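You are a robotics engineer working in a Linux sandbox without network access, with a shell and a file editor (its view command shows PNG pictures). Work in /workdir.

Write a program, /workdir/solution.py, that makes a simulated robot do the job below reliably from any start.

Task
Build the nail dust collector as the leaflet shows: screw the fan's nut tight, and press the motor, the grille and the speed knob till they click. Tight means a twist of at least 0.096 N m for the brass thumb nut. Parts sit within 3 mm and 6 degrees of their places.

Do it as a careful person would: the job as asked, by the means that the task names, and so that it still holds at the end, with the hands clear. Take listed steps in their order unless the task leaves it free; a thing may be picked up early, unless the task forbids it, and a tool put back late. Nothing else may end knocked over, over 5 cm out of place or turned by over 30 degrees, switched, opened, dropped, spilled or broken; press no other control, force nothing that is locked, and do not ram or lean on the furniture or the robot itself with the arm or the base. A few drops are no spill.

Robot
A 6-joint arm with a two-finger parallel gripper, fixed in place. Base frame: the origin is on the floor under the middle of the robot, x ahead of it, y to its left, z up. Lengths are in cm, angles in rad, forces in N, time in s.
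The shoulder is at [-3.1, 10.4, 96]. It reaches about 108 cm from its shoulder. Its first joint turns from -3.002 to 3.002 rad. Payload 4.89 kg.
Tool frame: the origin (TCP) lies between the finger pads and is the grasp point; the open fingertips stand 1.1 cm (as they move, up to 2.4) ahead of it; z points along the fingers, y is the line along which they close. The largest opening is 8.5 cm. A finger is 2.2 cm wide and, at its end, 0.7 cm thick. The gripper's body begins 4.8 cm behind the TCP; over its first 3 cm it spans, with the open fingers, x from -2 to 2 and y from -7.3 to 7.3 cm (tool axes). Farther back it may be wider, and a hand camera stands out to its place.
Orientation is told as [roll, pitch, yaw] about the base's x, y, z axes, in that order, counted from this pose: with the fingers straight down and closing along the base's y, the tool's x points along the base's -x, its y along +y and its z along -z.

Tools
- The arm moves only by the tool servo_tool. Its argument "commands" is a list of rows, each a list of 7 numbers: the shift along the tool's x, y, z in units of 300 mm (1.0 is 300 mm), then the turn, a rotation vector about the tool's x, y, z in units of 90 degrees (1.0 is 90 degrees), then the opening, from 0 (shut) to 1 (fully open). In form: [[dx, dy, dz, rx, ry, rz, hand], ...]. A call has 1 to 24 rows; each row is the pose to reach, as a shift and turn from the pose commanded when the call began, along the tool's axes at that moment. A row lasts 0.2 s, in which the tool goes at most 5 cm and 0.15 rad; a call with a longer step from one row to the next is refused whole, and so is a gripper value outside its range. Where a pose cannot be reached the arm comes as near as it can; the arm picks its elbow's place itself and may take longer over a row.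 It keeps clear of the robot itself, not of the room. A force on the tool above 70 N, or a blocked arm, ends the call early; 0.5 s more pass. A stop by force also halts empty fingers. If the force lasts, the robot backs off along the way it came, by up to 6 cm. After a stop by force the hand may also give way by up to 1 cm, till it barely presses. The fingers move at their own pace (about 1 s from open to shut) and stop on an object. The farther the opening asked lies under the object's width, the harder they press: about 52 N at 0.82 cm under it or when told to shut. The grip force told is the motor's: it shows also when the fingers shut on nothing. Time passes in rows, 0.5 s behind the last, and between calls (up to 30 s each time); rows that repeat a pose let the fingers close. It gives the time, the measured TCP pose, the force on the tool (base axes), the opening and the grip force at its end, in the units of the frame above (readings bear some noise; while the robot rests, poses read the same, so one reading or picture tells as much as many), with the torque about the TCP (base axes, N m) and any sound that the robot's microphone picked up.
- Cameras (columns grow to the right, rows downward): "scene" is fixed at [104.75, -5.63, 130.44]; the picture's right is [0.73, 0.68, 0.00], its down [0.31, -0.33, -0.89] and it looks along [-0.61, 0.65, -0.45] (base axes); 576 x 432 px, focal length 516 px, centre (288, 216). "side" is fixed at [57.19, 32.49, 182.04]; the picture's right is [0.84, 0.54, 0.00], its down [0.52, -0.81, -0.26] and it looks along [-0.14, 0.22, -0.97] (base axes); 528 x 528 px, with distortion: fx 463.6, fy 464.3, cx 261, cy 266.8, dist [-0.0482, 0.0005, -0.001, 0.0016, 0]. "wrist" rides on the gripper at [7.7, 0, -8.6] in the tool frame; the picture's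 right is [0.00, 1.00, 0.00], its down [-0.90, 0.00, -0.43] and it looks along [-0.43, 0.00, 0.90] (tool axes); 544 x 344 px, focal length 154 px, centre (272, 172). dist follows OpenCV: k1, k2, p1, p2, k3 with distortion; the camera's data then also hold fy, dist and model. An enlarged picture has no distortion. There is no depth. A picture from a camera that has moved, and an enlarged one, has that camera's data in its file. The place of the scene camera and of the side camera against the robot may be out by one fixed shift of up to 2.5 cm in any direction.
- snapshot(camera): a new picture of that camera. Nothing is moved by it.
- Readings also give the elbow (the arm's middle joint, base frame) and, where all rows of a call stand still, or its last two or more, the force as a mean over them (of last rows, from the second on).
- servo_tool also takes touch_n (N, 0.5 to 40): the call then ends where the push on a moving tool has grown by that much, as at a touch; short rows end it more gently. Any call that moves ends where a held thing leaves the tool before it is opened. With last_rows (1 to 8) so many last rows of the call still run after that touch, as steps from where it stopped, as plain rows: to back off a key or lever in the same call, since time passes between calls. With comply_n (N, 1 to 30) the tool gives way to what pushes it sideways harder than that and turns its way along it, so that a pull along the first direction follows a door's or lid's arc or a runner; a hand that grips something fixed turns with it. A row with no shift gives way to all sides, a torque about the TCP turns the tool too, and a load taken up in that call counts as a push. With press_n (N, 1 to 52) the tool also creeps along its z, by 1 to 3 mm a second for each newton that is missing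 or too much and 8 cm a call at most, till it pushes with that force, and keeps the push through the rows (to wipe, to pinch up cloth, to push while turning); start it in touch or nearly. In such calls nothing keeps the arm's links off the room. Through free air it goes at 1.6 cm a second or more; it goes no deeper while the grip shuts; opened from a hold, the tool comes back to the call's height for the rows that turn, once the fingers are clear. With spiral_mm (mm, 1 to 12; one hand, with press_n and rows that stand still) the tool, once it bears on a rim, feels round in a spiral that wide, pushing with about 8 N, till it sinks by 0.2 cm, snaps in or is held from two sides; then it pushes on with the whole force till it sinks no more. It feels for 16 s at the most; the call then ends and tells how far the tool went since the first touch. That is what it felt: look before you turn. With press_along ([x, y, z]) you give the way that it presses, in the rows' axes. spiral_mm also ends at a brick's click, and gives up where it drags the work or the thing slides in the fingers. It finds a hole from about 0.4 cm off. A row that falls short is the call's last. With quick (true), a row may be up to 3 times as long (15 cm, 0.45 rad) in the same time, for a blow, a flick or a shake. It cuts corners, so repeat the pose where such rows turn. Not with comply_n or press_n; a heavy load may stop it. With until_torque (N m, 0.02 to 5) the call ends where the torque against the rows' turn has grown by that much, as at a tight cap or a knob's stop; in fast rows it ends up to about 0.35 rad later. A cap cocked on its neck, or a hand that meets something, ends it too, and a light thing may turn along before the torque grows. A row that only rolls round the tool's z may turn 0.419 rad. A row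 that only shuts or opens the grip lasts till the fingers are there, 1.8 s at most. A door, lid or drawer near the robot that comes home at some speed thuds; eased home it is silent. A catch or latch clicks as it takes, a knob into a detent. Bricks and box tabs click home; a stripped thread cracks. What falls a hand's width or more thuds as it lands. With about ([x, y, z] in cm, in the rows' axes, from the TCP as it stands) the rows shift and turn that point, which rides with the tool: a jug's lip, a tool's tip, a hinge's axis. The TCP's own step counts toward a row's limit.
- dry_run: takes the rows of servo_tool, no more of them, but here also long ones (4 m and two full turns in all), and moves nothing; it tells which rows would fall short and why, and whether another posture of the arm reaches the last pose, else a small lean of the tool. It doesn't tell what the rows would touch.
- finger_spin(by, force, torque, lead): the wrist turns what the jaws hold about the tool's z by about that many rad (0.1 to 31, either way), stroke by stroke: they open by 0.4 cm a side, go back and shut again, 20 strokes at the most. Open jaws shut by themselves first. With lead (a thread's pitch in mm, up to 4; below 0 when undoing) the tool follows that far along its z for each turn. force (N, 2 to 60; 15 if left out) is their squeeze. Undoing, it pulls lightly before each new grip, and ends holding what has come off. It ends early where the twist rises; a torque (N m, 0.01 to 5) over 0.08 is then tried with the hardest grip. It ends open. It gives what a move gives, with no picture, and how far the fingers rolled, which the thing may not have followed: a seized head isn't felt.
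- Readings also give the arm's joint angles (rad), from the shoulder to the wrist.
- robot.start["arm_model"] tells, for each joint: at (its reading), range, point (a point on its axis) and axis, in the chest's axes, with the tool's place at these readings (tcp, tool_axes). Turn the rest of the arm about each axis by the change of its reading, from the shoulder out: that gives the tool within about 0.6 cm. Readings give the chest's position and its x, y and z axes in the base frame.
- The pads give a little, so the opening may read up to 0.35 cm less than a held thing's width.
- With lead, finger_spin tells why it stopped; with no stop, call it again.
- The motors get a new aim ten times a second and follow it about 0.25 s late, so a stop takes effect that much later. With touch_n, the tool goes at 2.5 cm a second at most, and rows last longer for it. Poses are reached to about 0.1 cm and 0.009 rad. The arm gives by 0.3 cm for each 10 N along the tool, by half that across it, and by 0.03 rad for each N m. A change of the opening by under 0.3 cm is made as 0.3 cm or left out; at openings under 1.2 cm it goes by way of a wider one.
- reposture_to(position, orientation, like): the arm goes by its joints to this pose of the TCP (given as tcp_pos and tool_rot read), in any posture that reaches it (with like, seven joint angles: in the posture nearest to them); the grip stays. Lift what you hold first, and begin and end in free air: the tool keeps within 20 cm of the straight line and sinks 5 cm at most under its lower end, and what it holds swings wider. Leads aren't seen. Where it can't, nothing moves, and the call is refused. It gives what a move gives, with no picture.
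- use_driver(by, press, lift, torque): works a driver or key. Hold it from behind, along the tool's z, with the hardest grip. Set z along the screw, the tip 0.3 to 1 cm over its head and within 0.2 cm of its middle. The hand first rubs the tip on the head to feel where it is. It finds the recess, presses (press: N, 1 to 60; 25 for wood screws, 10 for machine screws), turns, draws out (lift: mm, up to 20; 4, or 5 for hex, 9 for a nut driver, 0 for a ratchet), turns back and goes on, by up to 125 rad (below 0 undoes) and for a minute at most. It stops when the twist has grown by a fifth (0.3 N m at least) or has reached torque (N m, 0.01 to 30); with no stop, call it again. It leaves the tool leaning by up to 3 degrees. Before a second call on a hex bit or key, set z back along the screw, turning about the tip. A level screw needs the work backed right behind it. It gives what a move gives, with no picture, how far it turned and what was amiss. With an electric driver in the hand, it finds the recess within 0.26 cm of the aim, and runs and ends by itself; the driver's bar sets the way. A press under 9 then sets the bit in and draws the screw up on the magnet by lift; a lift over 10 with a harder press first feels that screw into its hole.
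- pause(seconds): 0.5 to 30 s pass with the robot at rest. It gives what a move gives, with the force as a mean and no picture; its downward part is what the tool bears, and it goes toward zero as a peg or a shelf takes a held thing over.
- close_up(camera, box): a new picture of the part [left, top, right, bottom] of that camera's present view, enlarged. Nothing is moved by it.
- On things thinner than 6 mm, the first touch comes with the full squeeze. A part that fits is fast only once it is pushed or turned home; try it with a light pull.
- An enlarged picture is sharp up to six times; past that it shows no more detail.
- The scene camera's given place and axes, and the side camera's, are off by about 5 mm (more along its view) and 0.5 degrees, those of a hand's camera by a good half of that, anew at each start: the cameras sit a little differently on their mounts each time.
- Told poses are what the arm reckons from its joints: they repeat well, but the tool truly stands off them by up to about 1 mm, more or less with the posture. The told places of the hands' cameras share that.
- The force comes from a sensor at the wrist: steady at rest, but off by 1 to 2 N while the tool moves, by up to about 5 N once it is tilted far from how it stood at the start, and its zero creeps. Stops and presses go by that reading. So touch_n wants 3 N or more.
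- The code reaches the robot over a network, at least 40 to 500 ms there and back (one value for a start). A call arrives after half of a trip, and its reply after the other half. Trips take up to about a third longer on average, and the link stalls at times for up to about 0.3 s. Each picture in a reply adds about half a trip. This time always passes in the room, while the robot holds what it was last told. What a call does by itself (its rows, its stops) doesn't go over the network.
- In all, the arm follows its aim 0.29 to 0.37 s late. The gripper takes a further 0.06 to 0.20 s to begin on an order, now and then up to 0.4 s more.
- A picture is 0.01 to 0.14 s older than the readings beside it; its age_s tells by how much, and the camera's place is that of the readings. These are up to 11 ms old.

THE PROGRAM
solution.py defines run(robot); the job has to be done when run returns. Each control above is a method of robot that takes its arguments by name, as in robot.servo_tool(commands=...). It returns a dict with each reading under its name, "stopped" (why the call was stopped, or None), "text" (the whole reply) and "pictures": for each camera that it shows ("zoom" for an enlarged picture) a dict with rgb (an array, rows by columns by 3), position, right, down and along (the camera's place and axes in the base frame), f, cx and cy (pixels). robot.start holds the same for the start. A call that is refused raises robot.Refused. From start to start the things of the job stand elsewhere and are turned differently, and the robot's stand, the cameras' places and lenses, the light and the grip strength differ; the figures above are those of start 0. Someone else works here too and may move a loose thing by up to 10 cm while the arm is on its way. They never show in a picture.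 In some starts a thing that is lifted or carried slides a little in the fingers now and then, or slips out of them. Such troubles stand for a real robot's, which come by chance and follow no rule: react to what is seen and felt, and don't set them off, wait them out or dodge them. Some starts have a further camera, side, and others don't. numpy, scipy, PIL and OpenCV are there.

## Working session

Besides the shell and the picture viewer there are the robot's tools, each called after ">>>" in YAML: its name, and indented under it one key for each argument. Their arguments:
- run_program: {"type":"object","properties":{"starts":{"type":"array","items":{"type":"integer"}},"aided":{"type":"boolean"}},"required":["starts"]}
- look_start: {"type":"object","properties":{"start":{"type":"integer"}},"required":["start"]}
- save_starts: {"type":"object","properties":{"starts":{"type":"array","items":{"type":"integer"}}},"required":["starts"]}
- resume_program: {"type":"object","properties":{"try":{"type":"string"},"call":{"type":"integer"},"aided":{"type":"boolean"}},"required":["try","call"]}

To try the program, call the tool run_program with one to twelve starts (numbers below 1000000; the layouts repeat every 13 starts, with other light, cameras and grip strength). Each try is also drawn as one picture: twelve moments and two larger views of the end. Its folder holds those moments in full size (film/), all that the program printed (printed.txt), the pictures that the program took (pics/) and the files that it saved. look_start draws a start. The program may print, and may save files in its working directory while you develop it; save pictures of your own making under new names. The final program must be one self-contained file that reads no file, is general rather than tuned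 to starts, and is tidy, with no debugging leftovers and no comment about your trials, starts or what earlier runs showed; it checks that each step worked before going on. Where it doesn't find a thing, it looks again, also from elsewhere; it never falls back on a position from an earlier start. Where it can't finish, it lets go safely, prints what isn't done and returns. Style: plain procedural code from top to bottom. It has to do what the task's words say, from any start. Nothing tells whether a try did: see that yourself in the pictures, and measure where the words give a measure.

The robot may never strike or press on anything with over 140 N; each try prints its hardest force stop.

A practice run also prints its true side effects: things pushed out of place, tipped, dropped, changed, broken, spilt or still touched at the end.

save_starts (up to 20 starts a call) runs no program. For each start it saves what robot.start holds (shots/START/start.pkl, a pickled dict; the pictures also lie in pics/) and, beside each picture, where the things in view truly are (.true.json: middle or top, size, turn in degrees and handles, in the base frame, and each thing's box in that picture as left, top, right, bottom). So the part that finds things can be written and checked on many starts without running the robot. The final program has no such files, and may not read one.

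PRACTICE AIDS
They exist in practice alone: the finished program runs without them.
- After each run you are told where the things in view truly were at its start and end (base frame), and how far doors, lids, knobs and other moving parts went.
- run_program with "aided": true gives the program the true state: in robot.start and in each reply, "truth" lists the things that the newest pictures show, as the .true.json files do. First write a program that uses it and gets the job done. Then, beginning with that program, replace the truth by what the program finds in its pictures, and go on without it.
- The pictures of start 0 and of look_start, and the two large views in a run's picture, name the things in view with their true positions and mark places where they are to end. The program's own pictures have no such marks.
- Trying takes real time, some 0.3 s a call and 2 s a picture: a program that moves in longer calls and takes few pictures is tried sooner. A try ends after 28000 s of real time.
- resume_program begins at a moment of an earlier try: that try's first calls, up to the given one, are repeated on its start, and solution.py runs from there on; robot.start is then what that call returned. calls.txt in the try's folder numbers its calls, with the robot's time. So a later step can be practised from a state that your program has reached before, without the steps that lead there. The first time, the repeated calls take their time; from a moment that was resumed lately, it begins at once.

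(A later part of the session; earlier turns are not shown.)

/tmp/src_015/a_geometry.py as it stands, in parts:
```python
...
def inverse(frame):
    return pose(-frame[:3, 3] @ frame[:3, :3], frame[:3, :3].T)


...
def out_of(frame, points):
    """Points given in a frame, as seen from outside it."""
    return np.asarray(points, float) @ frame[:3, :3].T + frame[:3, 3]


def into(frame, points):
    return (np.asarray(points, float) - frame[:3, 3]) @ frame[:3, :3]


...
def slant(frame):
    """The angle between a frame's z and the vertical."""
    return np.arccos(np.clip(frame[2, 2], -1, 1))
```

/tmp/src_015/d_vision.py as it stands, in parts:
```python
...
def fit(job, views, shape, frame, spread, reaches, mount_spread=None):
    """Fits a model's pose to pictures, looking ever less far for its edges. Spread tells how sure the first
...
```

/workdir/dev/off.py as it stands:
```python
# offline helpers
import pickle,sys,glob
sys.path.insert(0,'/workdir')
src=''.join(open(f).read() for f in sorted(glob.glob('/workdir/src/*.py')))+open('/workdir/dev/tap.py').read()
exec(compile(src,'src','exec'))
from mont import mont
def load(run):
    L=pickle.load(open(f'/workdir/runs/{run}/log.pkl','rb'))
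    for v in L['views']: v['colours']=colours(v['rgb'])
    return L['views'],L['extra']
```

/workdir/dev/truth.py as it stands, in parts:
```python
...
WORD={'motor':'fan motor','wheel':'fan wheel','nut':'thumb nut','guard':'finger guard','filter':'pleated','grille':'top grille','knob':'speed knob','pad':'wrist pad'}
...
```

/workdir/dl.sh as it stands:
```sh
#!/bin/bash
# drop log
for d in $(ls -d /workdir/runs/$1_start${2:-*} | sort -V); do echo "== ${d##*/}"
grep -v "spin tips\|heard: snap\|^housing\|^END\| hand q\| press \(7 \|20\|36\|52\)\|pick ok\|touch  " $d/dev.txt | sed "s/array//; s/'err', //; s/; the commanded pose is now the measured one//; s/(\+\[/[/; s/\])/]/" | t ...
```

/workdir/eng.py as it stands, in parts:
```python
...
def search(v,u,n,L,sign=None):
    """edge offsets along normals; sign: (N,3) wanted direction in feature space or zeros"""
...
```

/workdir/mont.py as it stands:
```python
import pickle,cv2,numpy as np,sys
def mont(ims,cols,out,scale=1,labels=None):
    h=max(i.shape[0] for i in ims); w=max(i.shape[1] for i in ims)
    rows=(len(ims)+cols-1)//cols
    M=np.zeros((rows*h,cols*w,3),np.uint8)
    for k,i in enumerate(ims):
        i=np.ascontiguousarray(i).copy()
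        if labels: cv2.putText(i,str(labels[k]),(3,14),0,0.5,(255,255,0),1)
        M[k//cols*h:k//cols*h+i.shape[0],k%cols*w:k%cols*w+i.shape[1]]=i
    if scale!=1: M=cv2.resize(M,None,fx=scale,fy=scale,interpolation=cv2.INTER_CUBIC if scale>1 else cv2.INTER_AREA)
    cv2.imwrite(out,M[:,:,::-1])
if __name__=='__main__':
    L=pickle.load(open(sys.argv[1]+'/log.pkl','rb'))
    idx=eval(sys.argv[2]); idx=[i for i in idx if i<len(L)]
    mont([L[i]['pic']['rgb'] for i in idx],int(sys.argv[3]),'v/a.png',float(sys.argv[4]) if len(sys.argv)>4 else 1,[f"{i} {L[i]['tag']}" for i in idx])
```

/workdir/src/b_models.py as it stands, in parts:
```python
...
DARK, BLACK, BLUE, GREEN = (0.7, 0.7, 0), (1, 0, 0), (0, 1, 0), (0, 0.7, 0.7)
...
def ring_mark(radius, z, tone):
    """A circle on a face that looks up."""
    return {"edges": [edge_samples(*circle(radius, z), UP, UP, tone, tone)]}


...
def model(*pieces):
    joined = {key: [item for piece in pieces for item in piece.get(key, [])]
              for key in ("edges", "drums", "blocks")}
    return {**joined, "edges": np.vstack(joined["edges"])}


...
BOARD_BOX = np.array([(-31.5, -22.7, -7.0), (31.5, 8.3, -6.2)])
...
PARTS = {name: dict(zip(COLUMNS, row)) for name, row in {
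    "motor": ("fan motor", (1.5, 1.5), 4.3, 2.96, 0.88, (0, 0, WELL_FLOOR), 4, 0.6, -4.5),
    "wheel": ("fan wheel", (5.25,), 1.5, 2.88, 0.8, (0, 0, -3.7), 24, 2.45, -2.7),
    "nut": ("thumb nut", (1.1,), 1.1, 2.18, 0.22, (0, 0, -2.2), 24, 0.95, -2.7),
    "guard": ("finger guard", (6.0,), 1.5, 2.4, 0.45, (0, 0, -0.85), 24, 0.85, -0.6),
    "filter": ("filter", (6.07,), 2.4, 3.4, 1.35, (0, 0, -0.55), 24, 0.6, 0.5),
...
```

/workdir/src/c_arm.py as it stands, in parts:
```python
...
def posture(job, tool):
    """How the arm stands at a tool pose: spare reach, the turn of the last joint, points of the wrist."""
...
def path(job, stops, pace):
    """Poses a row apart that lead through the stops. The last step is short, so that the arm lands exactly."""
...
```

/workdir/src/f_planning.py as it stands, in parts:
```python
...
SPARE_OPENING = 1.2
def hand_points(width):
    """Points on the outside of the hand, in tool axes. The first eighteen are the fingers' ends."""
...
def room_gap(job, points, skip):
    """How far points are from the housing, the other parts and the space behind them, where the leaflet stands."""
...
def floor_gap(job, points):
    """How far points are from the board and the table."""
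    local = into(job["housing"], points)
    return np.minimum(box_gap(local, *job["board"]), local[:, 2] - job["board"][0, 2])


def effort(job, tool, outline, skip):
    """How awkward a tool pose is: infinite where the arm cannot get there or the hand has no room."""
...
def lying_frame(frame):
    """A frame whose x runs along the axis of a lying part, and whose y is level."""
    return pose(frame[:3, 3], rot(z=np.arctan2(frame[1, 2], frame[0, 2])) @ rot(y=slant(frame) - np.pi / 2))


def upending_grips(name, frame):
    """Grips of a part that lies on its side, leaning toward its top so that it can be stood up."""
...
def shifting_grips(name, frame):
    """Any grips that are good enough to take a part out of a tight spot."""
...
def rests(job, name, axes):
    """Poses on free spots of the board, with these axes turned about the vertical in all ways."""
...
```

```bash
cd /workdir && cat > dev/drops.py <<'E'
import sys,glob,re
for d in sorted(glob.glob(f'/workdir/runs/{sys.argv[1]}_start*'),key=lambda s:int(s.split('start')[1])):
    L=open(d+'/dev.txt').read().splitlines(); out=[]
    for i,l in enumerate(L):
        m=re.match(r'\s+DROP (\w+)',l)
        if m or 'left the tool' in l:
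            n=next((x for x in L[i:] if ' look ' in x),'')
            t=re.search(r'(\w+) look (\w+) q(\S+) at \[(.*?)\] slant (\S+) .*?(\d+)\)?$',n)
            if t: p=[float(v) for v in t[4].split()]; out.append(f"{'' if m else 'REAL '}{t[1]}({p[0]:.0f},{p[1]:.0f},{p[2]:.0f}){t[6]}{'' if t[2]=='True' else '?'}")
    print(d.split('_')[-1],' '.join(out))
E
python3 dev/drops.py 017; ./dl.sh 017 5 110 | sed -n '/DROP pad/,$p' | head -9;  ./dl.sh 017 6 110 | sed -n '/DROP nut/,$p' | head -9; ./dl.sh 017 8 110 | sed -n '/DROP nut/,$p' | head -12; ./dl.sh 017 10 110 | sed -n '/DROP knob/,$p' | head -8
```

```text
start4 motor(5,-17,-6)0 wheel(0,-1,-1)5 nut(2,-3,-3)5 guard(20,3,-6)0 filter(-19,4,-6)0 grille(17,-11,-5)7 knob(9,2,0)0 pad(-5,-15,-6)0
start5 motor(-15,-5,-4)116 wheel(-30,-14,-6)0 nut(0,0,-1)0 guard(13,1,-2)40 filter(-11,3,-1)53 grille(26,-16,-6)0 knob(8,5,0)0 pad(-2,-17,-6)180?
start6 motor(-20,-11,-5)90 wheel(-19,-14,-6)0 nut(4,-13,-6)180
start8 motor(-25,-9,-4)116 wheel(-6,-4,0)0 nut(-6,-16,-5)90
start9 motor(13,-5,-5)90 wheel(-6,-4,0)0 nut(3,-0,-3)5 guard(0,-0,-0)9 filter(-13,2,-3)37 grille(17,-9,-6)0 knob(4,-10,0)90 REAL knob(-18,-11,-6)180
start10 wheel(-5,-3,0)0 nut(-10,-13,-6)0 guard(17,1,-6)0 filter(-2,1,0)5 grille(22,-13,-5)9 knob(14,4,-5)90
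 DROP pad row 6 at [ 3.89 -11.91 6.93] 
 [338] touch LOST [ 0.06 -9.39 3.3 ] F [ 0.2 -1.1 -1.3]
[345] survey3 pad #0 [ -2.11 -17.03 -5.34] 0.18
[349] pad look False q0.44 at [ -2.45 -16.85 -5.59] slant 0.13 [-0.1 , 0.19, 0.63], 180)
[349] survey3 pad #1 [ 2.27 -0.48 6.17] 0.99
[353] pad look False q0.36 at [-0.57 3.45 0.79] slant 1.21 [ 2.28, 21.7 , 6.21], 180)
[353] survey3 pad #2 [ 4.09 -16.97 -5.57] 0.28
[357] pad look False q0.29 at [ 1.7 -16.72 -5.85] slant 0.18 [4.02, 0.26, 0.37], 180)
[367] survey5 pad #0 [ 6.78 -21.9 1.58] 1.27
 DROP nut row 6 at [ 5.53 -13.39 6.18] 
 [145] touch LOST [ 2.84 -6.2 3.58] F [ 0.6 0.3 -0.1]
[152] survey3 nut #0 [ 3.69 -13.35 -6. ] 0.07
[156] nut look True q0.74 at [ 3.72 -13.3 -6.18] slant 0.07 [0.05, 0.08, 0.01], 180)
 plan lean 4 roll -0.9 w 2.18 REST
[172] nut look True q0.74 at [-25.4 -16.56 -6.22] slant 0.05 [ 0.01, 0.1 , -0.02], 180)
 plan lean 3 roll 0.5 w 2.18 final
[189] nut look True q0.76 at [ 0.01 0.03 -2.16] slant 0.05 [ 0.01, 0.05, -0.07], 180)
[209] nut look True q0.73 at [ 0.1 -0.04 -2.19] slant 0.08 [-0.02, 0.09, -0.1 ], 180)
 DROP nut row 6 at [ -3.78 -10.85 6.16] 
 [160] touch LOST [-1.01 -2.59 3.27] F [0. 0.4 0.3]
[167] survey3 nut #0 [ -6.29 -15.65 -5.03] 1.48
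[171] nut look True q0.77 at [ -6.32 -15.61 -5.08] slant 1.56 [ 0.02, -0.03, -0. ], 90)
 plan None REST
[177] survey3 nut #0 [ -6.3 -15.64 -5.04] 1.48
[181] nut look True q0.76 at [ -6.33 -15.6 -5.06] slant 1.56 [ 0.01, -0.03, 0.01], 90)
 plan None REST
[187] survey3 nut #0 [ -6.28 -15.63 -5.03] 1.47
[191] nut look True q0.79 at [ -6.3 -15.59 -5.12] slant 1.55 [ 0.03, -0.01, -0.04], 90)
 plan None REST
[197] survey3 nut #0 [ -6.28 -15.62 -5.1 ] 1.47
 DROP knob row 9 at [8.17 4.52 6.45] 
 [290] touch LOST [8.32 5.03 3.38] F [-0.7 0.1 -0.1]
[297] survey3 knob #0 [14.01 4.03 -5. ] 1.47
[301] knob look True q0.82 at [14.07 4.15 -5.11] slant 1.55 [ 0.1 , -0.05, 0.12], 90)
 plan None REST
[307] survey3 knob #0 [14.04 3.97 -5.01] 1.47
[311] knob look True q0.88 at [14.11 4.2 -5.22] slant 1.55 [0.13, 0.01, 0.01], 90)
 plan None REST
```

```bash
cd /workdir && sed -n '/^\[172\] nut/,/^\[209\]/p' runs/017_start6/dev.txt | cut -c1-200; cat > /tmp/ng.py <<'E'
exec(open('/workdir/dev/off.py').read())
def case(run,name,n):
    V,E=load(run); v=[v for v in V if v.get('name')==name and v['n']==n][0]; S=[s for s in V if s.get('phase')=='survey' and s['n']<n][-1]
    job={'housing':E['H'],'board':BOARD_BOX,'mount':E['mount'],'arm':E['arm'],'fitted':S['fitted'],'places':dict(S['places'])}; job['places'][name]=v['F']
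    return job
def why(job,name,tool,width):
    o=hand_points(width+SPARE_OPENING); st=posture(job,tool); P=np.vstack([out_of(tool,o),st['links']]); r,f=room_gap(job,P,name),floor_gap(job,P)
    return st['spare'],st['roll'],st['bend'],r[:-3].min(),f[18:-3].min(),f[:18].min(),r[-3:].min(),effort(job,tool,o,name)
if __name__=='__main__':
  for run,name,n in (('017_start8','nut',171),('017_start10','knob',301)):
    job=case(run,name,n); F=job['places'][name]; print(name,(inverse(job['housing'])@F)[:3,2:].T, {k:into(job['housing'],f[:3,3]).round(1) for k,f in job['places'].items() if k=='pad'})
    G=shifting_grips(name,F); W=np.array([why(job,name,t,w) for c,t,w in G]); print('feasible',np.isfinite(W[:,-1]).sum())
    for i in np.argsort(-np.minimum(W[:,3],np.minimum(W[:,4],W[:,5]+.13)))[:4]: print(i,G[i][2],W[i])
    R=rests(job,name,lying_frame(F)[:3,:3].T@F[:3,:3]); o=hand_points(PARTS[name]['width']+1.2); e=np.array([effort(job,upending_grips(name,r)[1][1],o,name) for r in R]); print('rests',len(R),(e<1).sum(),np.sort(e)[:5])
E
python3 /tmp/ng.py
```

```text
[172] nut look True q0.74 at [-25.4  -16.56  -6.22] slant 0.05 ('err', array([ 0.01,  0.1 , -0.02]), 180)
  plan lean 3 roll 0.5 w 2.18 final
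  [177] pick ok preq 0.60 w 2.11
  [180] hand q0.52 [ 0.06 -0.01 -0.04] [0.019 0.026 0.   ]
  [182] touch  [-0.02 -0.01 -2.07] F [0.5 0.  0.5]
[189] nut look True q0.76 at [ 0.01  0.03 -2.16] slant 0.05 ('err', array([ 0.01,  0.05, -0.07]), 180)
  [192] spin tips [ 0.06  -0.02  -1.843] fingers rolled: 12.497 | strokes: 6
  [194] spin tips [-0.06  -0.08  -2.123] fingers rolled: 12.497 | strokes: 6
  [196] spin tips [ 0.04   0.04  -2.163] fingers rolled: 12.497 | strokes: 6
  [198] spin tips [ 0.03  -0.01  -2.523] fingers rolled: 12.497 | strokes: 6
  [200] spin tips [ 0.01   0.08  -2.723] fingers rolled: 12.497 | strokes: 6
  [202] spin tips [-0.03  -0.    -3.023] fingers rolled: 12.497 | strokes: 6
  [204] spin tips [ 0.01  -0.02  -3.013] fingers rolled: 12.497 | strokes: 6
[209] nut look True q0.73 at [ 0.1  -0.04 -2.19] slant 0.08 ('err', array([-0.02,  0.09, -0.1 ]), 180)
nut [[ -0.78    0.626   0.012]
 [ -6.321 -15.609  -5.075]] {'pad': array([ -6.4, -18.7,  -6.1])}
feasible 0
342 1.1 [21.17   0.089  0.953 -0.472  1.232  0.014 19.935    inf]
259 1.1 [21.17  -3.052  0.953 -0.472  1.232  0.014 19.935    inf]
341 1.1 [21.501  0.092  0.953 -0.484  1.565  0.348 20.312    inf]
257 1.1 [21.501 -3.05   0.953 -0.484  1.565  0.348 20.312    inf]
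rests 120 46 [0.447 0.576 0.585 0.587 0.588]
knob [[ 0.293  0.956  0.017]
 [14.075  4.148 -5.11 ]] {'pad': array([ -4.2, -16.7,  -6.1])}
feasible 0
349 1.9 [-3.538  0.981  1.     1.026  2.379  0.891 17.193    inf]
249 1.9 [-3.538 -2.16   1.     1.026  2.379  0.891 17.193    inf]
253 1.9 [-7.526 -2.132  0.997  1.576  1.989  0.604 13.103    inf]
345 1.9 [-7.526  1.01   0.997  1.576  1.989  0.604 13.103    inf]
rests 120 47 [0.592 0.595 0.595 0.596 0.599]
```

```bash
cd /workdir && sed -n '/DROP knob/,$p' runs/017_start9/dev.txt | grep -v "^    \[" | sed "s/array//; s/'err', //" | tr -s ' ' | cut -c1-110 | head -34 | tail -24; python3 - <<'E'
exec(open('/workdir/dev/off.py').read())
ims=[];tags=[]
for run,name,k in (('017_start9','knob',(0,-1)),('017_start6','nut',(0,)),):
    V,E=load(run); W=[v for v in V if v.get('name')==name and v.get('phase')=='look']
    for i in k: ims.append(W[i]['rgb'][40:304,140:404]); tags.append(f"{name} {W[i]['n']}")
V,E=load('017_start6'); v=[v for v in V if v['n']==172][0]; ims.append(v['rgb'][40:304,140:404]); tags.append('nut inverted')
V,E=load('017_start8'); v=[v for v in V if v['n']==171][0]; ims.append(v['rgb'][40:304,140:404]); tags.append('nut lying')
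V,E=load('017_start10'); v=[v for v in V if v['n']==301][0]; ims.append(v['rgb'][40:304,140:404]); tags.append('knob lying')
mont(ims,6,'/workdir/v/a.png',1.1,tags)
E
```

```text
 [337] pick ok preq 0.79 w 2.04
 [340] hand q0.87 [-0.07 0.01 0. ] [0.001 0.002 0.002]
 [342] touch [-23.47 -14.55 -6.16] F [-0.9 -0.6 0.2]
[348] knob look True q0.83 at [-23.48 -14.55 -6.15] slant 0.00 (([-0.01, -0.04, 0.08]), 180)
 plan lean 0 roll -0.1 w 2.1 final
 [353] pick ok preq 0.80 w 2.21
 [356] hand q0.89 [-0.05 -0.01 0.04] [-0.001 0.01 -0. ]
 [358] touch [8.27 5.05 1.05] F [ 0.4 -0.7 1.3]
 [359] press 7 [8.27 5.05 1.05] F [-0.4 -1.2 6.1]
 [360] press 7 {'spiral_mm': 3} [8.57 5.05 1.03] F [-0.2 -0.6 7.6]
 [363] hand q0.90 [ 0.02 -0. -0.01] [0. 0.012 0. ]
 [365] touch [8.26 5.08 1.06] F [0.7 0. 0.7]
 [366] press 7 [8.26 5.09 1.06] F [-0.1 -0.8 6.2]
 [367] press 7 {'spiral_mm': 3} [8.5 5.13 1.06] F [ 0. -0.3 7.5]
 [370] hand q0.87 [ 0.02 -0. 0.07] [ 0.011 0.025 -0. ]
 [372] touch [8.37 5.06 1.06] F [ 1. -0.6 1. ]
 [373] press 7 [8.36 5.06 1.06] F [ 2.4 -0.3 5.9]
 [374] press 7 {'spiral_mm': 3} [8.3 5.36 1.03] F [ 0.4 -0.6 7.5]
 [377] hand q0.86 [ 0.09 0.01 -0.03] [-0.012 0.005 0.001]
 [379] touch [-23.51 -14.68 -6.14] F [ 0.6 -0.2 1.7]
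 check_housing [ 0.06 -0. -0. ] -0.004
[389] knob look True q0.81 at [-23.53 -14.81 -6.15] slant 0.00 (([ 0.03, -0.01, 0.07]), 180)
 plan lean 0 roll -0.1 w 2.1 final
 [394] pick ok preq 0.82 w 2.04
```

View /workdir/v/a.png

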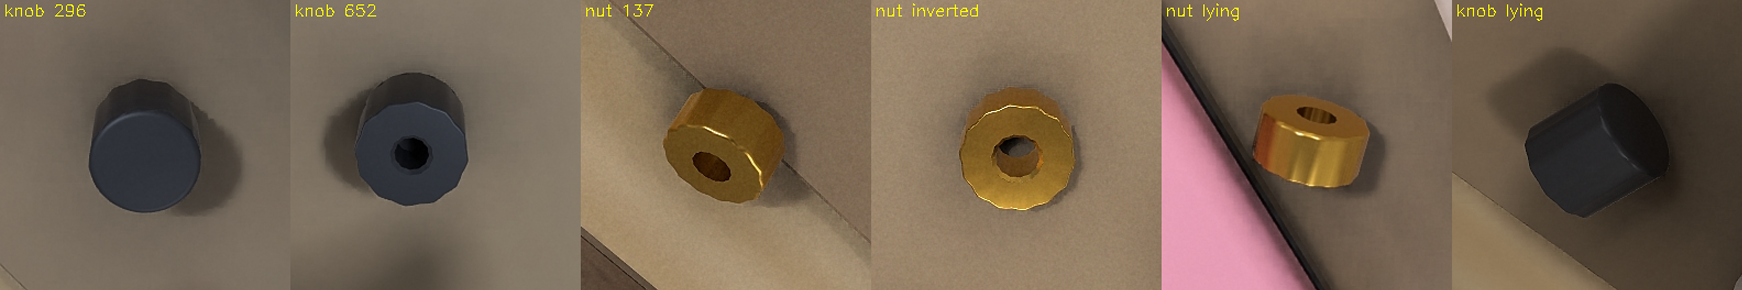

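```bash
cd /workdir && cat > /tmp/mouth.py <<'E'
exec(open('/workdir/dev/off.py').read()); exec(open('/workdir/dev/truth.py').read())
import os
R={'nut':np.arange(.34,.7,.04),'knob':np.arange(.26,.5,.04)}; out={}
for d in sorted(glob.glob('/workdir/runs/01[4-7]_start*')):
    V,E=load(os.path.basename(d)); job={'mount':E['mount'],'housing':E['H']}
    for name in R:
        W=[v for v in V if v.get('name')==name and v.get('phase')=='look' and v['q']>.55]
        for a,b in zip(W[::2],W[1::2]):
            t=next((t for t in b['truth'] if WORD[name] in t['name']),None)
            if not t or slant(a['F'])>.8 or into(E['H'],a['F'][:3,3])[2]>-5: continue
            h={'nut':1.1,'knob':1.85}[name]
            out.setdefault((name,t['tilt']>90),[]).append([fit(job,[a,b],model(ring_mark(r,h,BLACK)),a['F'],[.03]*3+[0]*3,[.06,.05,.05])[1] for r in R[name]])
for k,v in out.items():
    v=np.array(v); print(k,len(v),R[k[0]]); print(' min',v.min(0)); print(' max',v.max(0))
E
python3 /tmp/mouth.py
```

```text
('nut', False) 24 [0.34 0.38 0.42 0.46 0.5  0.54 0.58 0.62 0.66]
 min [0.19  0.435 0.858 0.263 0.076 0.    0.    0.    0.   ]
 max [0.443 0.745 0.992 0.546 0.337 0.086 0.086 0.064 0.079]
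('knob', False) 15 [0.26 0.3  0.34 0.38 0.42 0.46]
 min [0. 0. 0. 0. 0. 0.]
 max [0.025 0.05  0.047 0.02  0.067 0.022]
('nut', True) 2 [0.34 0.38 0.42 0.46 0.5  0.54 0.58 0.62 0.66]
 min [0.309 0.537 0.706 0.533 0.685 0.32  0.079 0.    0.022]
 max [0.388 0.607 0.715 0.582 0.714 0.391 0.255 0.    0.06 ]
('knob', True) 9 [0.26 0.3  0.34 0.38 0.42 0.46]
 min [0.199 0.732 0.737 0.546 0.519 0.256]
 max [0.436 0.785 0.802 0.77  0.657 0.353]
```

```bash
cd /workdir
sed -n '/^def lies_on_side/,$p' src/f_planning.py; sed -n '/^def tighten/,/^def press_from/p' src/h_job.py; grep -n "def ring_mark" -A4 src/b_models.py
```

```text
def lies_on_side(name, frame):
    return PARTS[name]["half"][0] < 4 and slant(frame) > 0.9


def lying_frame(frame):
    """A frame whose x runs along the axis of a lying part, and whose y is level."""
    return pose(frame[:3, 3], rot(z=np.arctan2(frame[1, 2], frame[0, 2])) @ rot(y=slant(frame) - np.pi / 2))


def upending_grips(name, frame):
    """Grips of a part that lies on its side, leaning toward its top so that it can be stood up."""
    part, frame, grips = PARTS[name], lying_frame(frame), []
    for yaw, way in ((np.pi, 1), (0, -1)):
        for lean in (0.5, 0.58, 0.66, 0.9, 1.0):
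            point = np.array([part["tips"] + 1.1 * np.cos(lean), 0, 0.45 - part["half"][0] + 1.1 * np.sin(lean)])
            grips.append((0, frame @ grip_pose(point, part["width"], 0, yaw, way * lean), part["width"]))
    return grips


def shifting_grips(name, frame):
    """Any grips that are good enough to take a part out of a tight spot."""
    part = PARTS[name]
    if lies_on_side(name, frame):
        frame = lying_frame(frame)
        holds = [((0.44 * part["height"], 0, 0), part["width"], yaw) for yaw in (0, np.pi)]
        holds += [((0.5 * part["height"], 0, 0), part["height"], yaw) for yaw in (np.pi / 2, -np.pi / 2)]
    else:
        yaws = (0, np.pi) if name == "pad" else np.arange(12) * np.pi / 6
        holds = [((0, 0, part["tips"] + 0.6), part["width"], yaw) for yaw in yaws]
    leans, rolls = ((0,), (0,)) if part["half"][-1] > 4 else ((-0.6, -0.3, 0, 0.3, 0.6), (-0.32, -0.16, 0, 0.16, 0.32))
    return [(1.5 * abs(lean) + 2 * abs(roll) + 3 * (0.6 - beyond) + abs(aside) + (width != part["width"]),
             frame @ grip_pose(point + aside * heading(yaw), width, beyond, yaw, lean, roll), width)
            for point, width, yaw in holds for lean in leans for roll in rolls
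            for beyond, aside in ((0.6, 0), (0.25, 0), (0.6, 0.4), (0.6, -0.4))]


def seats(job, name):
    """The poses that a part may have when it is fitted."""
    part = PARTS[name]
    return [job["housing"] @ pose(part["seat"], rot(z=2 * np.pi * way / part["ways"])) for way in range(part["ways"])]


def rests(job, name, axes):
    """Poses on free spots of the board, with these axes turned about the vertical in all ways."""
    (left, front, _), (right, back, top) = job["board"]
    outline = part_points(name) @ axes.T
    reach = min(length(outline[:, :2]).max(), 6.5)
    spots = out_of(job["housing"], [(x, y, top - outline[:, 2].min())
                                    for x in np.arange(left + reach + 1, right - reach - 1, 2)
                                    for y in np.arange(front + reach + 1, back - reach - 1, 2)])
    room = room_gap(job, spots, name) - reach
    inland = -box_gap(into(job["housing"], spots)[:, :2], *job["board"][:, :2])
    merit = np.minimum(room, 7) + 0.7 * np.minimum(inland, 7) - 0.5 * np.maximum(length(spots[:, :2]) - 80, 0)
    chosen = []
    for index in np.argsort(-merit):
        if room[index] > 1.5 and len(chosen) < 10 and all(length(spots[index] - spot) > 3.5 for spot in chosen):
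            chosen.append(spots[index])
    return [pose(spot, rot(z=yaw) @ axes) for spot in chosen for yaw in np.arange(12) * np.pi / 6]


def best_goal(job, name, held, width, goals):
    """Among the poses that a held part may be put in, the one that suits the arm best, and its awkwardness."""
    outline, back = hand_points(width + 0.9), inverse(held)
    costs = [effort(job, goal @ back, outline, name) for goal in goals]
    return (goals[np.argmin(costs)], min(costs)) if goals else (None, np.inf)


def best_grip(job, name, frame, grips, goals):
    """The grip with which a part is best taken to one of the goals, as (tool pose, width), or None."""
    outlines = {width: hand_points(width + SPARE_OPENING) for width in {grip[2] for grip in grips}}
    costs = [cost + 3 * abs(tool[2, 1]) + effort(job, tool, outlines[width], name) for cost, tool, width in grips]
    best, least = None, np.inf
    for index in np.argsort(costs)[:120]:
        if costs[index] + 1.0 >= least:
            break
        _, tool, width = grips[index]
        total = costs[index] + best_goal(job, name, inverse(tool) @ frame, width, goals)[1]
        if total < least:
            best, least = (tool, width), total
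    return best


def plan(job, name):
    """What to do next with a loose part: fit it, stand it up or take it to a free spot.
    Gives the grip (None if there is none), the poses it may go to, and whether those are its seat."""
    frame = job["places"][name]
    lying = lies_on_side(name, frame)
    next_grips = upending_grips if lying else fitting_grips
    goals = rests(job, name, np.eye(3)) if lying else seats(job, name)
    grip = best_grip(job, name, frame, next_grips(name, frame), goals)
    if grip is not None:
        return grip, goals, not lying
    outline = hand_points(PARTS[name]["width"] + SPARE_OPENING)
    goals = [rest for rest in rests(job, name, lying_frame(frame)[:3, :3].T @ frame[:3, :3] if lying else np.eye(3))
             if name != "pad" and not lying
             or effort(job, next_grips(name, rest)[1][1], outline, name) < 1.0]
    return best_grip(job, name, frame, shifting_grips(name, frame), goals), goals, False
def tighten(job):
    """Runs the nut down the thread, until a fresh grip meets the full twist at once. Tells whether it did."""
    part = PARTS["nut"]
    centre = out_of(job["housing"], part["seat"])
    centre[2] = job["places"]["nut"][2, 3]
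    for _ in range(7):
        tool = grip_pose(centre + 0.3 * UP, part["width"], 0, bearing_of(job, centre), 0)
        job["grip"] = part["width"] + 1.0
        if length(job["tool"][:3, 3] - tool[:3, 3]) > 1:
            travel(job, shifted(tool, 2 * UP))
        move(job, shifted(tool, 0.4 * UP), tool, pace=0.4, touch_n=6)
        reply = record(job, job["robot"].finger_spin(by=12.5, lead=THREAD_PITCH_MM, torque=NUT_TORQUE))
        turned, twisted = reply["fingers rolled"], "twist" in reply["text"]
        centre[2] -= turned / (2 * np.pi) * THREAD_PITCH_MM / 10
        if turned < 1.5:
            break
    move(job, shifted(job["tool"], 3 * UP), pace=1)
    job["places"]["nut"] = pose(centre)
    return twisted and turned < 1.5


def press_from_above(job, name):
77:def ring_mark(radius, z, tone):
78-    """A circle on a face that looks up."""
79-    return {"edges": [edge_samples(*circle(radius, z), UP, UP, tone, tone)]}
80-
81-
```

```bash
cd /workdir && ls && wc -l src/* && cat src/a_geometry.py src/b_models.py
```

```text
b.sh
base.py
build.sh
dev
dl.sh
eng.py
ev.sh
m_f.py
m_h.py
m_p.py
mont.py
pics
runs
shots
solution.py
src
start0
v
   75 src/a_geometry.py
  170 src/b_models.py
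  111 src/c_arm.py
  180 src/d_vision.py
  262 src/e_finding.py
  190 src/f_planning.py
  174 src/g_handling.py
  172 src/h_job.py
 1334 total
"""Builds the nail dust collector: motor, fan wheel, nut, guard, filter, grille, knob, wrist pad.

Lengths are in cm, angles in rad. A pose is a 4 x 4 matrix. Everything is measured with the hand
camera by fitting the edges of simple models to enlarged pictures.
"""
import cv2
import numpy as np
from scipy.spatial.transform import Rotation


# ---------------------------------------------------------------- geometry

UP = np.array([0.0, 0.0, 1.0])
FINGERS_DOWN = np.diag([-1.0, 1.0, -1.0])


def rot(x=0.0, y=0.0, z=0.0):
    """Rotation matrix of a rotation vector."""
    return cv2.Rodrigues(np.array([x, y, z], float))[0]


def rotvec(matrix):
    return Rotation.from_matrix(matrix).as_rotvec()


def pose(position=(0, 0, 0), axes=np.eye(3)):
    result = np.eye(4)
    result[:3, :3], result[:3, 3] = axes, position
    return result


def inverse(frame):
    return pose(-frame[:3, 3] @ frame[:3, :3], frame[:3, :3].T)


def shifted(frame, shift):
    return pose(frame[:3, 3] + shift, frame[:3, :3])


def out_of(frame, points):
    """Points given in a frame, as seen from outside it."""
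    return np.asarray(points, float) @ frame[:3, :3].T + frame[:3, 3]


def into(frame, points):
    return (np.asarray(points, float) - frame[:3, 3]) @ frame[:3, :3]


def length(vectors):
    return np.sqrt((np.asarray(vectors, float) ** 2).sum(-1))


def unit(vectors):
    return vectors / np.maximum(length(vectors), 1e-9)[..., None]


def wrap(angle):
    return (angle + np.pi) % (2 * np.pi) - np.pi


def heading(angle):
    return np.array([np.cos(angle), np.sin(angle), 0.0])


def tilt_to(axis):
    """The rotation vector that turns the vertical into this axis by the shortest way."""
    sine = np.hypot(axis[0], axis[1])
    return np.array([-axis[1], axis[0], 0.0]) * np.arctan2(sine, axis[2]) / max(sine, 1e-9)


def slant(frame):
    """The angle between a frame's z and the vertical."""
    return np.arccos(np.clip(frame[2, 2], -1, 1))


# ---------------------------------------------------------------- models
# Colours are compared as (brightness, red against blue, purple against green), all logarithmic.
# The tone of an edge tells how the colour changes on the way out over it. ANY leaves that open,
# and NONE marks an edge that does not show.

ANY, NONE = (0, 0, 0), (np.nan,) * 3
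DARK, BLACK, BLUE, GREEN = (0.7, 0.7, 0), (1, 0, 0), (0, 1, 0), (0, 0.7, 0.7)
YELLOW, PINK, WHITE = (0, -1, 0), (0, 0, -1), (-1, 0, 0)


def edge_samples(points, along, out, face_a, face_b, tone, crease, rounding=0.0):
    """Rows of: place, direction, way out, the two faces that meet, tone as outline, tone as crease, rounding."""
    columns = [np.broadcast_to(column, np.shape(points)) for column in (points, along, out, face_a, face_b, tone, crease)]
    return np.hstack([*columns, np.full((len(points), 1), rounding)])


def circle(radius, z, centre=(0, 0)):
    count = int(18 + 8 * radius)
    angle = (np.arange(count) + 0.5) * 2 * np.pi / count
    out = np.stack([np.cos(angle), np.sin(angle), 0 * angle], 1)
    return radius * out + (*centre, z), np.cross(UP, out), out


def segment(start, end):
    start, end = np.array(start, float), np.array(end, float)
    count = int(3 + 3 * np.sqrt(length(end - start)))
    return start + np.linspace(0.12, 0.88, count)[:, None] * (end - start), unit(end - start)


def drum(radius, low, high, tone, centre=(0, 0), ends=(-1, 1)):
    """A solid cylinder along z, with the rims named in ends."""
    edges = []
    for end in ends:
        points, along, out = circle(radius, high if end > 0 else low, centre)
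        edges.append(edge_samples(points, along, out + end * UP, out, end * UP, tone, ANY))
    return {"edges": edges, "drums": [(radius, low, high, np.array(centre, float), tone)]}


def hoop(inner, outer, low, high, tone):
    """A slim ring along z, through which one can see."""
    edges = []
    for radius, side in ((inner, -1), (outer, 1)):
        for z, end in ((low, -1), (high, 1)):
            points, along, out = circle(radius, z)
            edges.append(edge_samples(points, along, side * out + end * UP, side * out, end * UP, tone, NONE))
    return {"edges": edges}


def block(low, high, tone):
    """A solid box between two corners."""
    corners, axes, edges = np.array([low, high], float), np.eye(3), []
    for i, j, k in ((0, 1, 2), (1, 2, 0), (2, 0, 1)):
        for a in (0, 1):
            for b in (0, 1):
                ends = corners.copy()
                ends[:, j], ends[:, k] = corners[a, j], corners[b, k]
                faces = (2 * a - 1) * axes[j], (2 * b - 1) * axes[k]
                edges.append(edge_samples(*segment(*ends), sum(faces), *faces, tone, ANY))
    return {"edges": edges, "blocks": [corners]}


def rectangle(centre, half):
    """For each side of a level rectangle: its points, its direction and the way out."""
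    for out in np.array([(1, 0, 0), (0, 1, 0), (-1, 0, 0), (0, -1, 0)]):
        middle, side = centre + out * (*half, 0), np.cross(UP, out) * (*half, 0)
        yield *segment(middle - side, middle + side), out


def cushion(half, height, rounding, tone):
    """A solid box whose upper edges are rounded."""
    core = np.subtract((*half, height), rounding)
    return {"edges": [edge_samples(points, along, out + UP, out, UP, tone, NONE, rounding)
                      for points, along, out in rectangle(core * UP, core[:2])],
            "blocks": [np.array([core * (-1, -1, 0), core])]}


def ring_mark(radius, z, tone):
    """A circle on a face that looks up."""
    return {"edges": [edge_samples(*circle(radius, z), UP, UP, tone, tone)]}


def band_mark(radius, low, high, tone):
    """A coloured band round a cylinder."""
    edges = []
    for z, way in ((low, -UP), (high, UP)):
        points, along, out = circle(radius, z)
        edges.append(edge_samples(points, along, way, out, out, tone, tone))
    return {"edges": edges}


def frame_mark(centre, half, tone):
    """A rectangle on a face that looks up."""
    return {"edges": [edge_samples(points, along, out, UP, UP, tone, tone)
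                      for points, along, out in rectangle(centre, half)]}


def hem_mark(half, z, tone):
    """The lower edge of a colour on the sides of a box."""
    return {"edges": [edge_samples(points, along, -UP, out, out, tone, tone)
                      for points, along, out in rectangle(z * UP, half)]}


def model(*pieces):
    joined = {key: [item for piece in pieces for item in piece.get(key, [])]
              for key in ("edges", "drums", "blocks")}
    return {**joined, "edges": np.vstack(joined["edges"])}


# The housing's frame lies in the middle of the well on the top face, with the wrist pad toward -y.
HOUSING_BOX = np.array([(-10.0, -11.5, -6.2), (10.0, 7.3, 0.0)])
WELL_RADIUS, LEDGE_RADIUS, LEDGE, WELL_FLOOR = 6.19, 5.67, -0.84, -5.56
RECESS, RECESS_HALF = np.array([0.0, -9.33, 0.0]), (7.54, 1.74)
RECESS_BOX = RECESS + np.array([(-1, -1, -1), (1, 1, 99)]) * (*RECESS_HALF, 0.78)
PIN, FLAT_SPOT = np.array([8.28, 5.05, 0.0]), np.array([-7.6, -5.0, 0.0])
BOARD_BOX = np.array([(-31.5, -22.7, -7.0), (31.5, 8.3, -6.2)])
HOUSING_TOP = [ring_mark(WELL_RADIUS, 0, BLACK), frame_mark(RECESS, RECESS_HALF, BLACK)]
HOUSING_FACE = model(*HOUSING_TOP, frame_mark((0, -2.1, 0), (10.0, 9.4), WHITE))
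HOUSING = model(*HOUSING_TOP, ring_mark(LEDGE_RADIUS, LEDGE, WHITE),
                block((-1.91, -1.91, WELL_FLOOR), (1.91, 1.91, -5.0), BLACK))

# Each part's frame lies in the middle of its underside, with z along its axis.
MODELS = {
    "motor": model(block((-1.5, -1.5, 0), (1.5, 1.5, 0.7), DARK), drum(1.49, 0.7, 1.89, ANY, ends=(1,)),
                   band_mark(1.53, 1.03, 1.49, YELLOW), drum(0.39, 1.89, 3.56, ANY, ends=()),
                   drum(0.29, 3.56, 4.34, ANY, ends=(1,))),
    "wheel": model(hoop(5.05, 5.25, 0.38, 0.56, BLUE), drum(1.51, 0.65, 1.45, ANY, ends=(1,)),
                   ring_mark(0.42, 1.5, BLACK)),
    "nut": model(drum(1.13, 0.02, 1.02, YELLOW), ring_mark(0.41, 1.1, BLACK)),
    "guard": model(hoop(5.42, 6.01, 0.02, 0.24, ANY), hoop(3.3, 3.62, 0.02, 0.24, ANY),
                   drum(1.17, 0.25, 1.38, ANY, ends=(1,))),
    "filter": model(drum(6.07, 0.5, 1.1, GREEN, ends=(1,)), ring_mark(5.68, 1.1, np.negative(GREEN)),
                    drum(1.72, 1.1, 2.35, GREEN, ends=(1,))),
    "grille": model(drum(6.64, 0.55, 0.92, PINK), ring_mark(5.79, 0.98, BLACK), drum(2.11, 1.1, 2.22, ANY, ends=(1,))),
    "knob": model(drum(1.07, 0, 1.85, DARK)),
    "pad": model(hem_mark((7.5, 1.69), 0, DARK), hem_mark((7.5, 1.7), 0.9, PINK),
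                 cushion((7.55, 1.7), 2.5, 0.55, PINK)),
}

# Name, half measures of the outline, height; width at the grip and the lowest height for the fingertips;
# place in the housing's frame, the number of ways round that the part fits there, and how far it slides in;
# the level up to which the well is filled once the part is fitted.
COLUMNS = ("label", "half", "height", "width", "tips", "seat", "ways", "entry", "fills")
PARTS = {name: dict(zip(COLUMNS, row)) for name, row in {
    "motor": ("fan motor", (1.5, 1.5), 4.3, 2.96, 0.88, (0, 0, WELL_FLOOR), 4, 0.6, -4.5),
    "wheel": ("fan wheel", (5.25,), 1.5, 2.88, 0.8, (0, 0, -3.7), 24, 2.45, -2.7),
    "nut": ("thumb nut", (1.1,), 1.1, 2.18, 0.22, (0, 0, -2.2), 24, 0.95, -2.7),
    "guard": ("finger guard", (6.0,), 1.5, 2.4, 0.45, (0, 0, -0.85), 24, 0.85, -0.6),
    "filter": ("filter", (6.07,), 2.4, 3.4, 1.35, (0, 0, -0.55), 24, 0.6, 0.5),
    "grille": ("grille", (6.6,), 2.2, 4.2, 1.3, (0, 0, 0), 24, 1.2, 1.0),
    "knob": ("speed knob", (1.05,), 1.9, 2.1, 0.6, PIN, 24, 1.0, 1.0),
    "pad": ("wrist pad", (7.5, 1.7), 2.5, 3.4, 1.15, RECESS + RECESS_BOX[0] * UP, 2, 0.8, 1.0),
}.items()}


def tip_reach(width):
    """How far the fingertips stand ahead of the TCP at this opening."""
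    return np.sqrt(5.7 ** 2 - (width / 2 - 0.55) ** 2) - 3.25


def hand_model(width):
    """The parts of the gripper that the hand camera cannot see through."""
    half, tip = width / 2, tip_reach(width)
    pieces = [block((-2.1, -7.6, -15), (2.1, 7.6, -4.7), ANY)]
    for side in (1, -1):
        for inner, outer, end, depth in ((-0.1, 0.85, 0.05, 1.25), (0.5, 1.6, -0.6, 1.25), (-0.3, 3.2, -3.6, 1.5)):
            y = np.sort([side * (half + inner), side * (half + outer)])
            pieces.append(block((-depth, y[0], tip - 8), (depth, y[1], tip + end), ANY))
    return model(*pieces)
```

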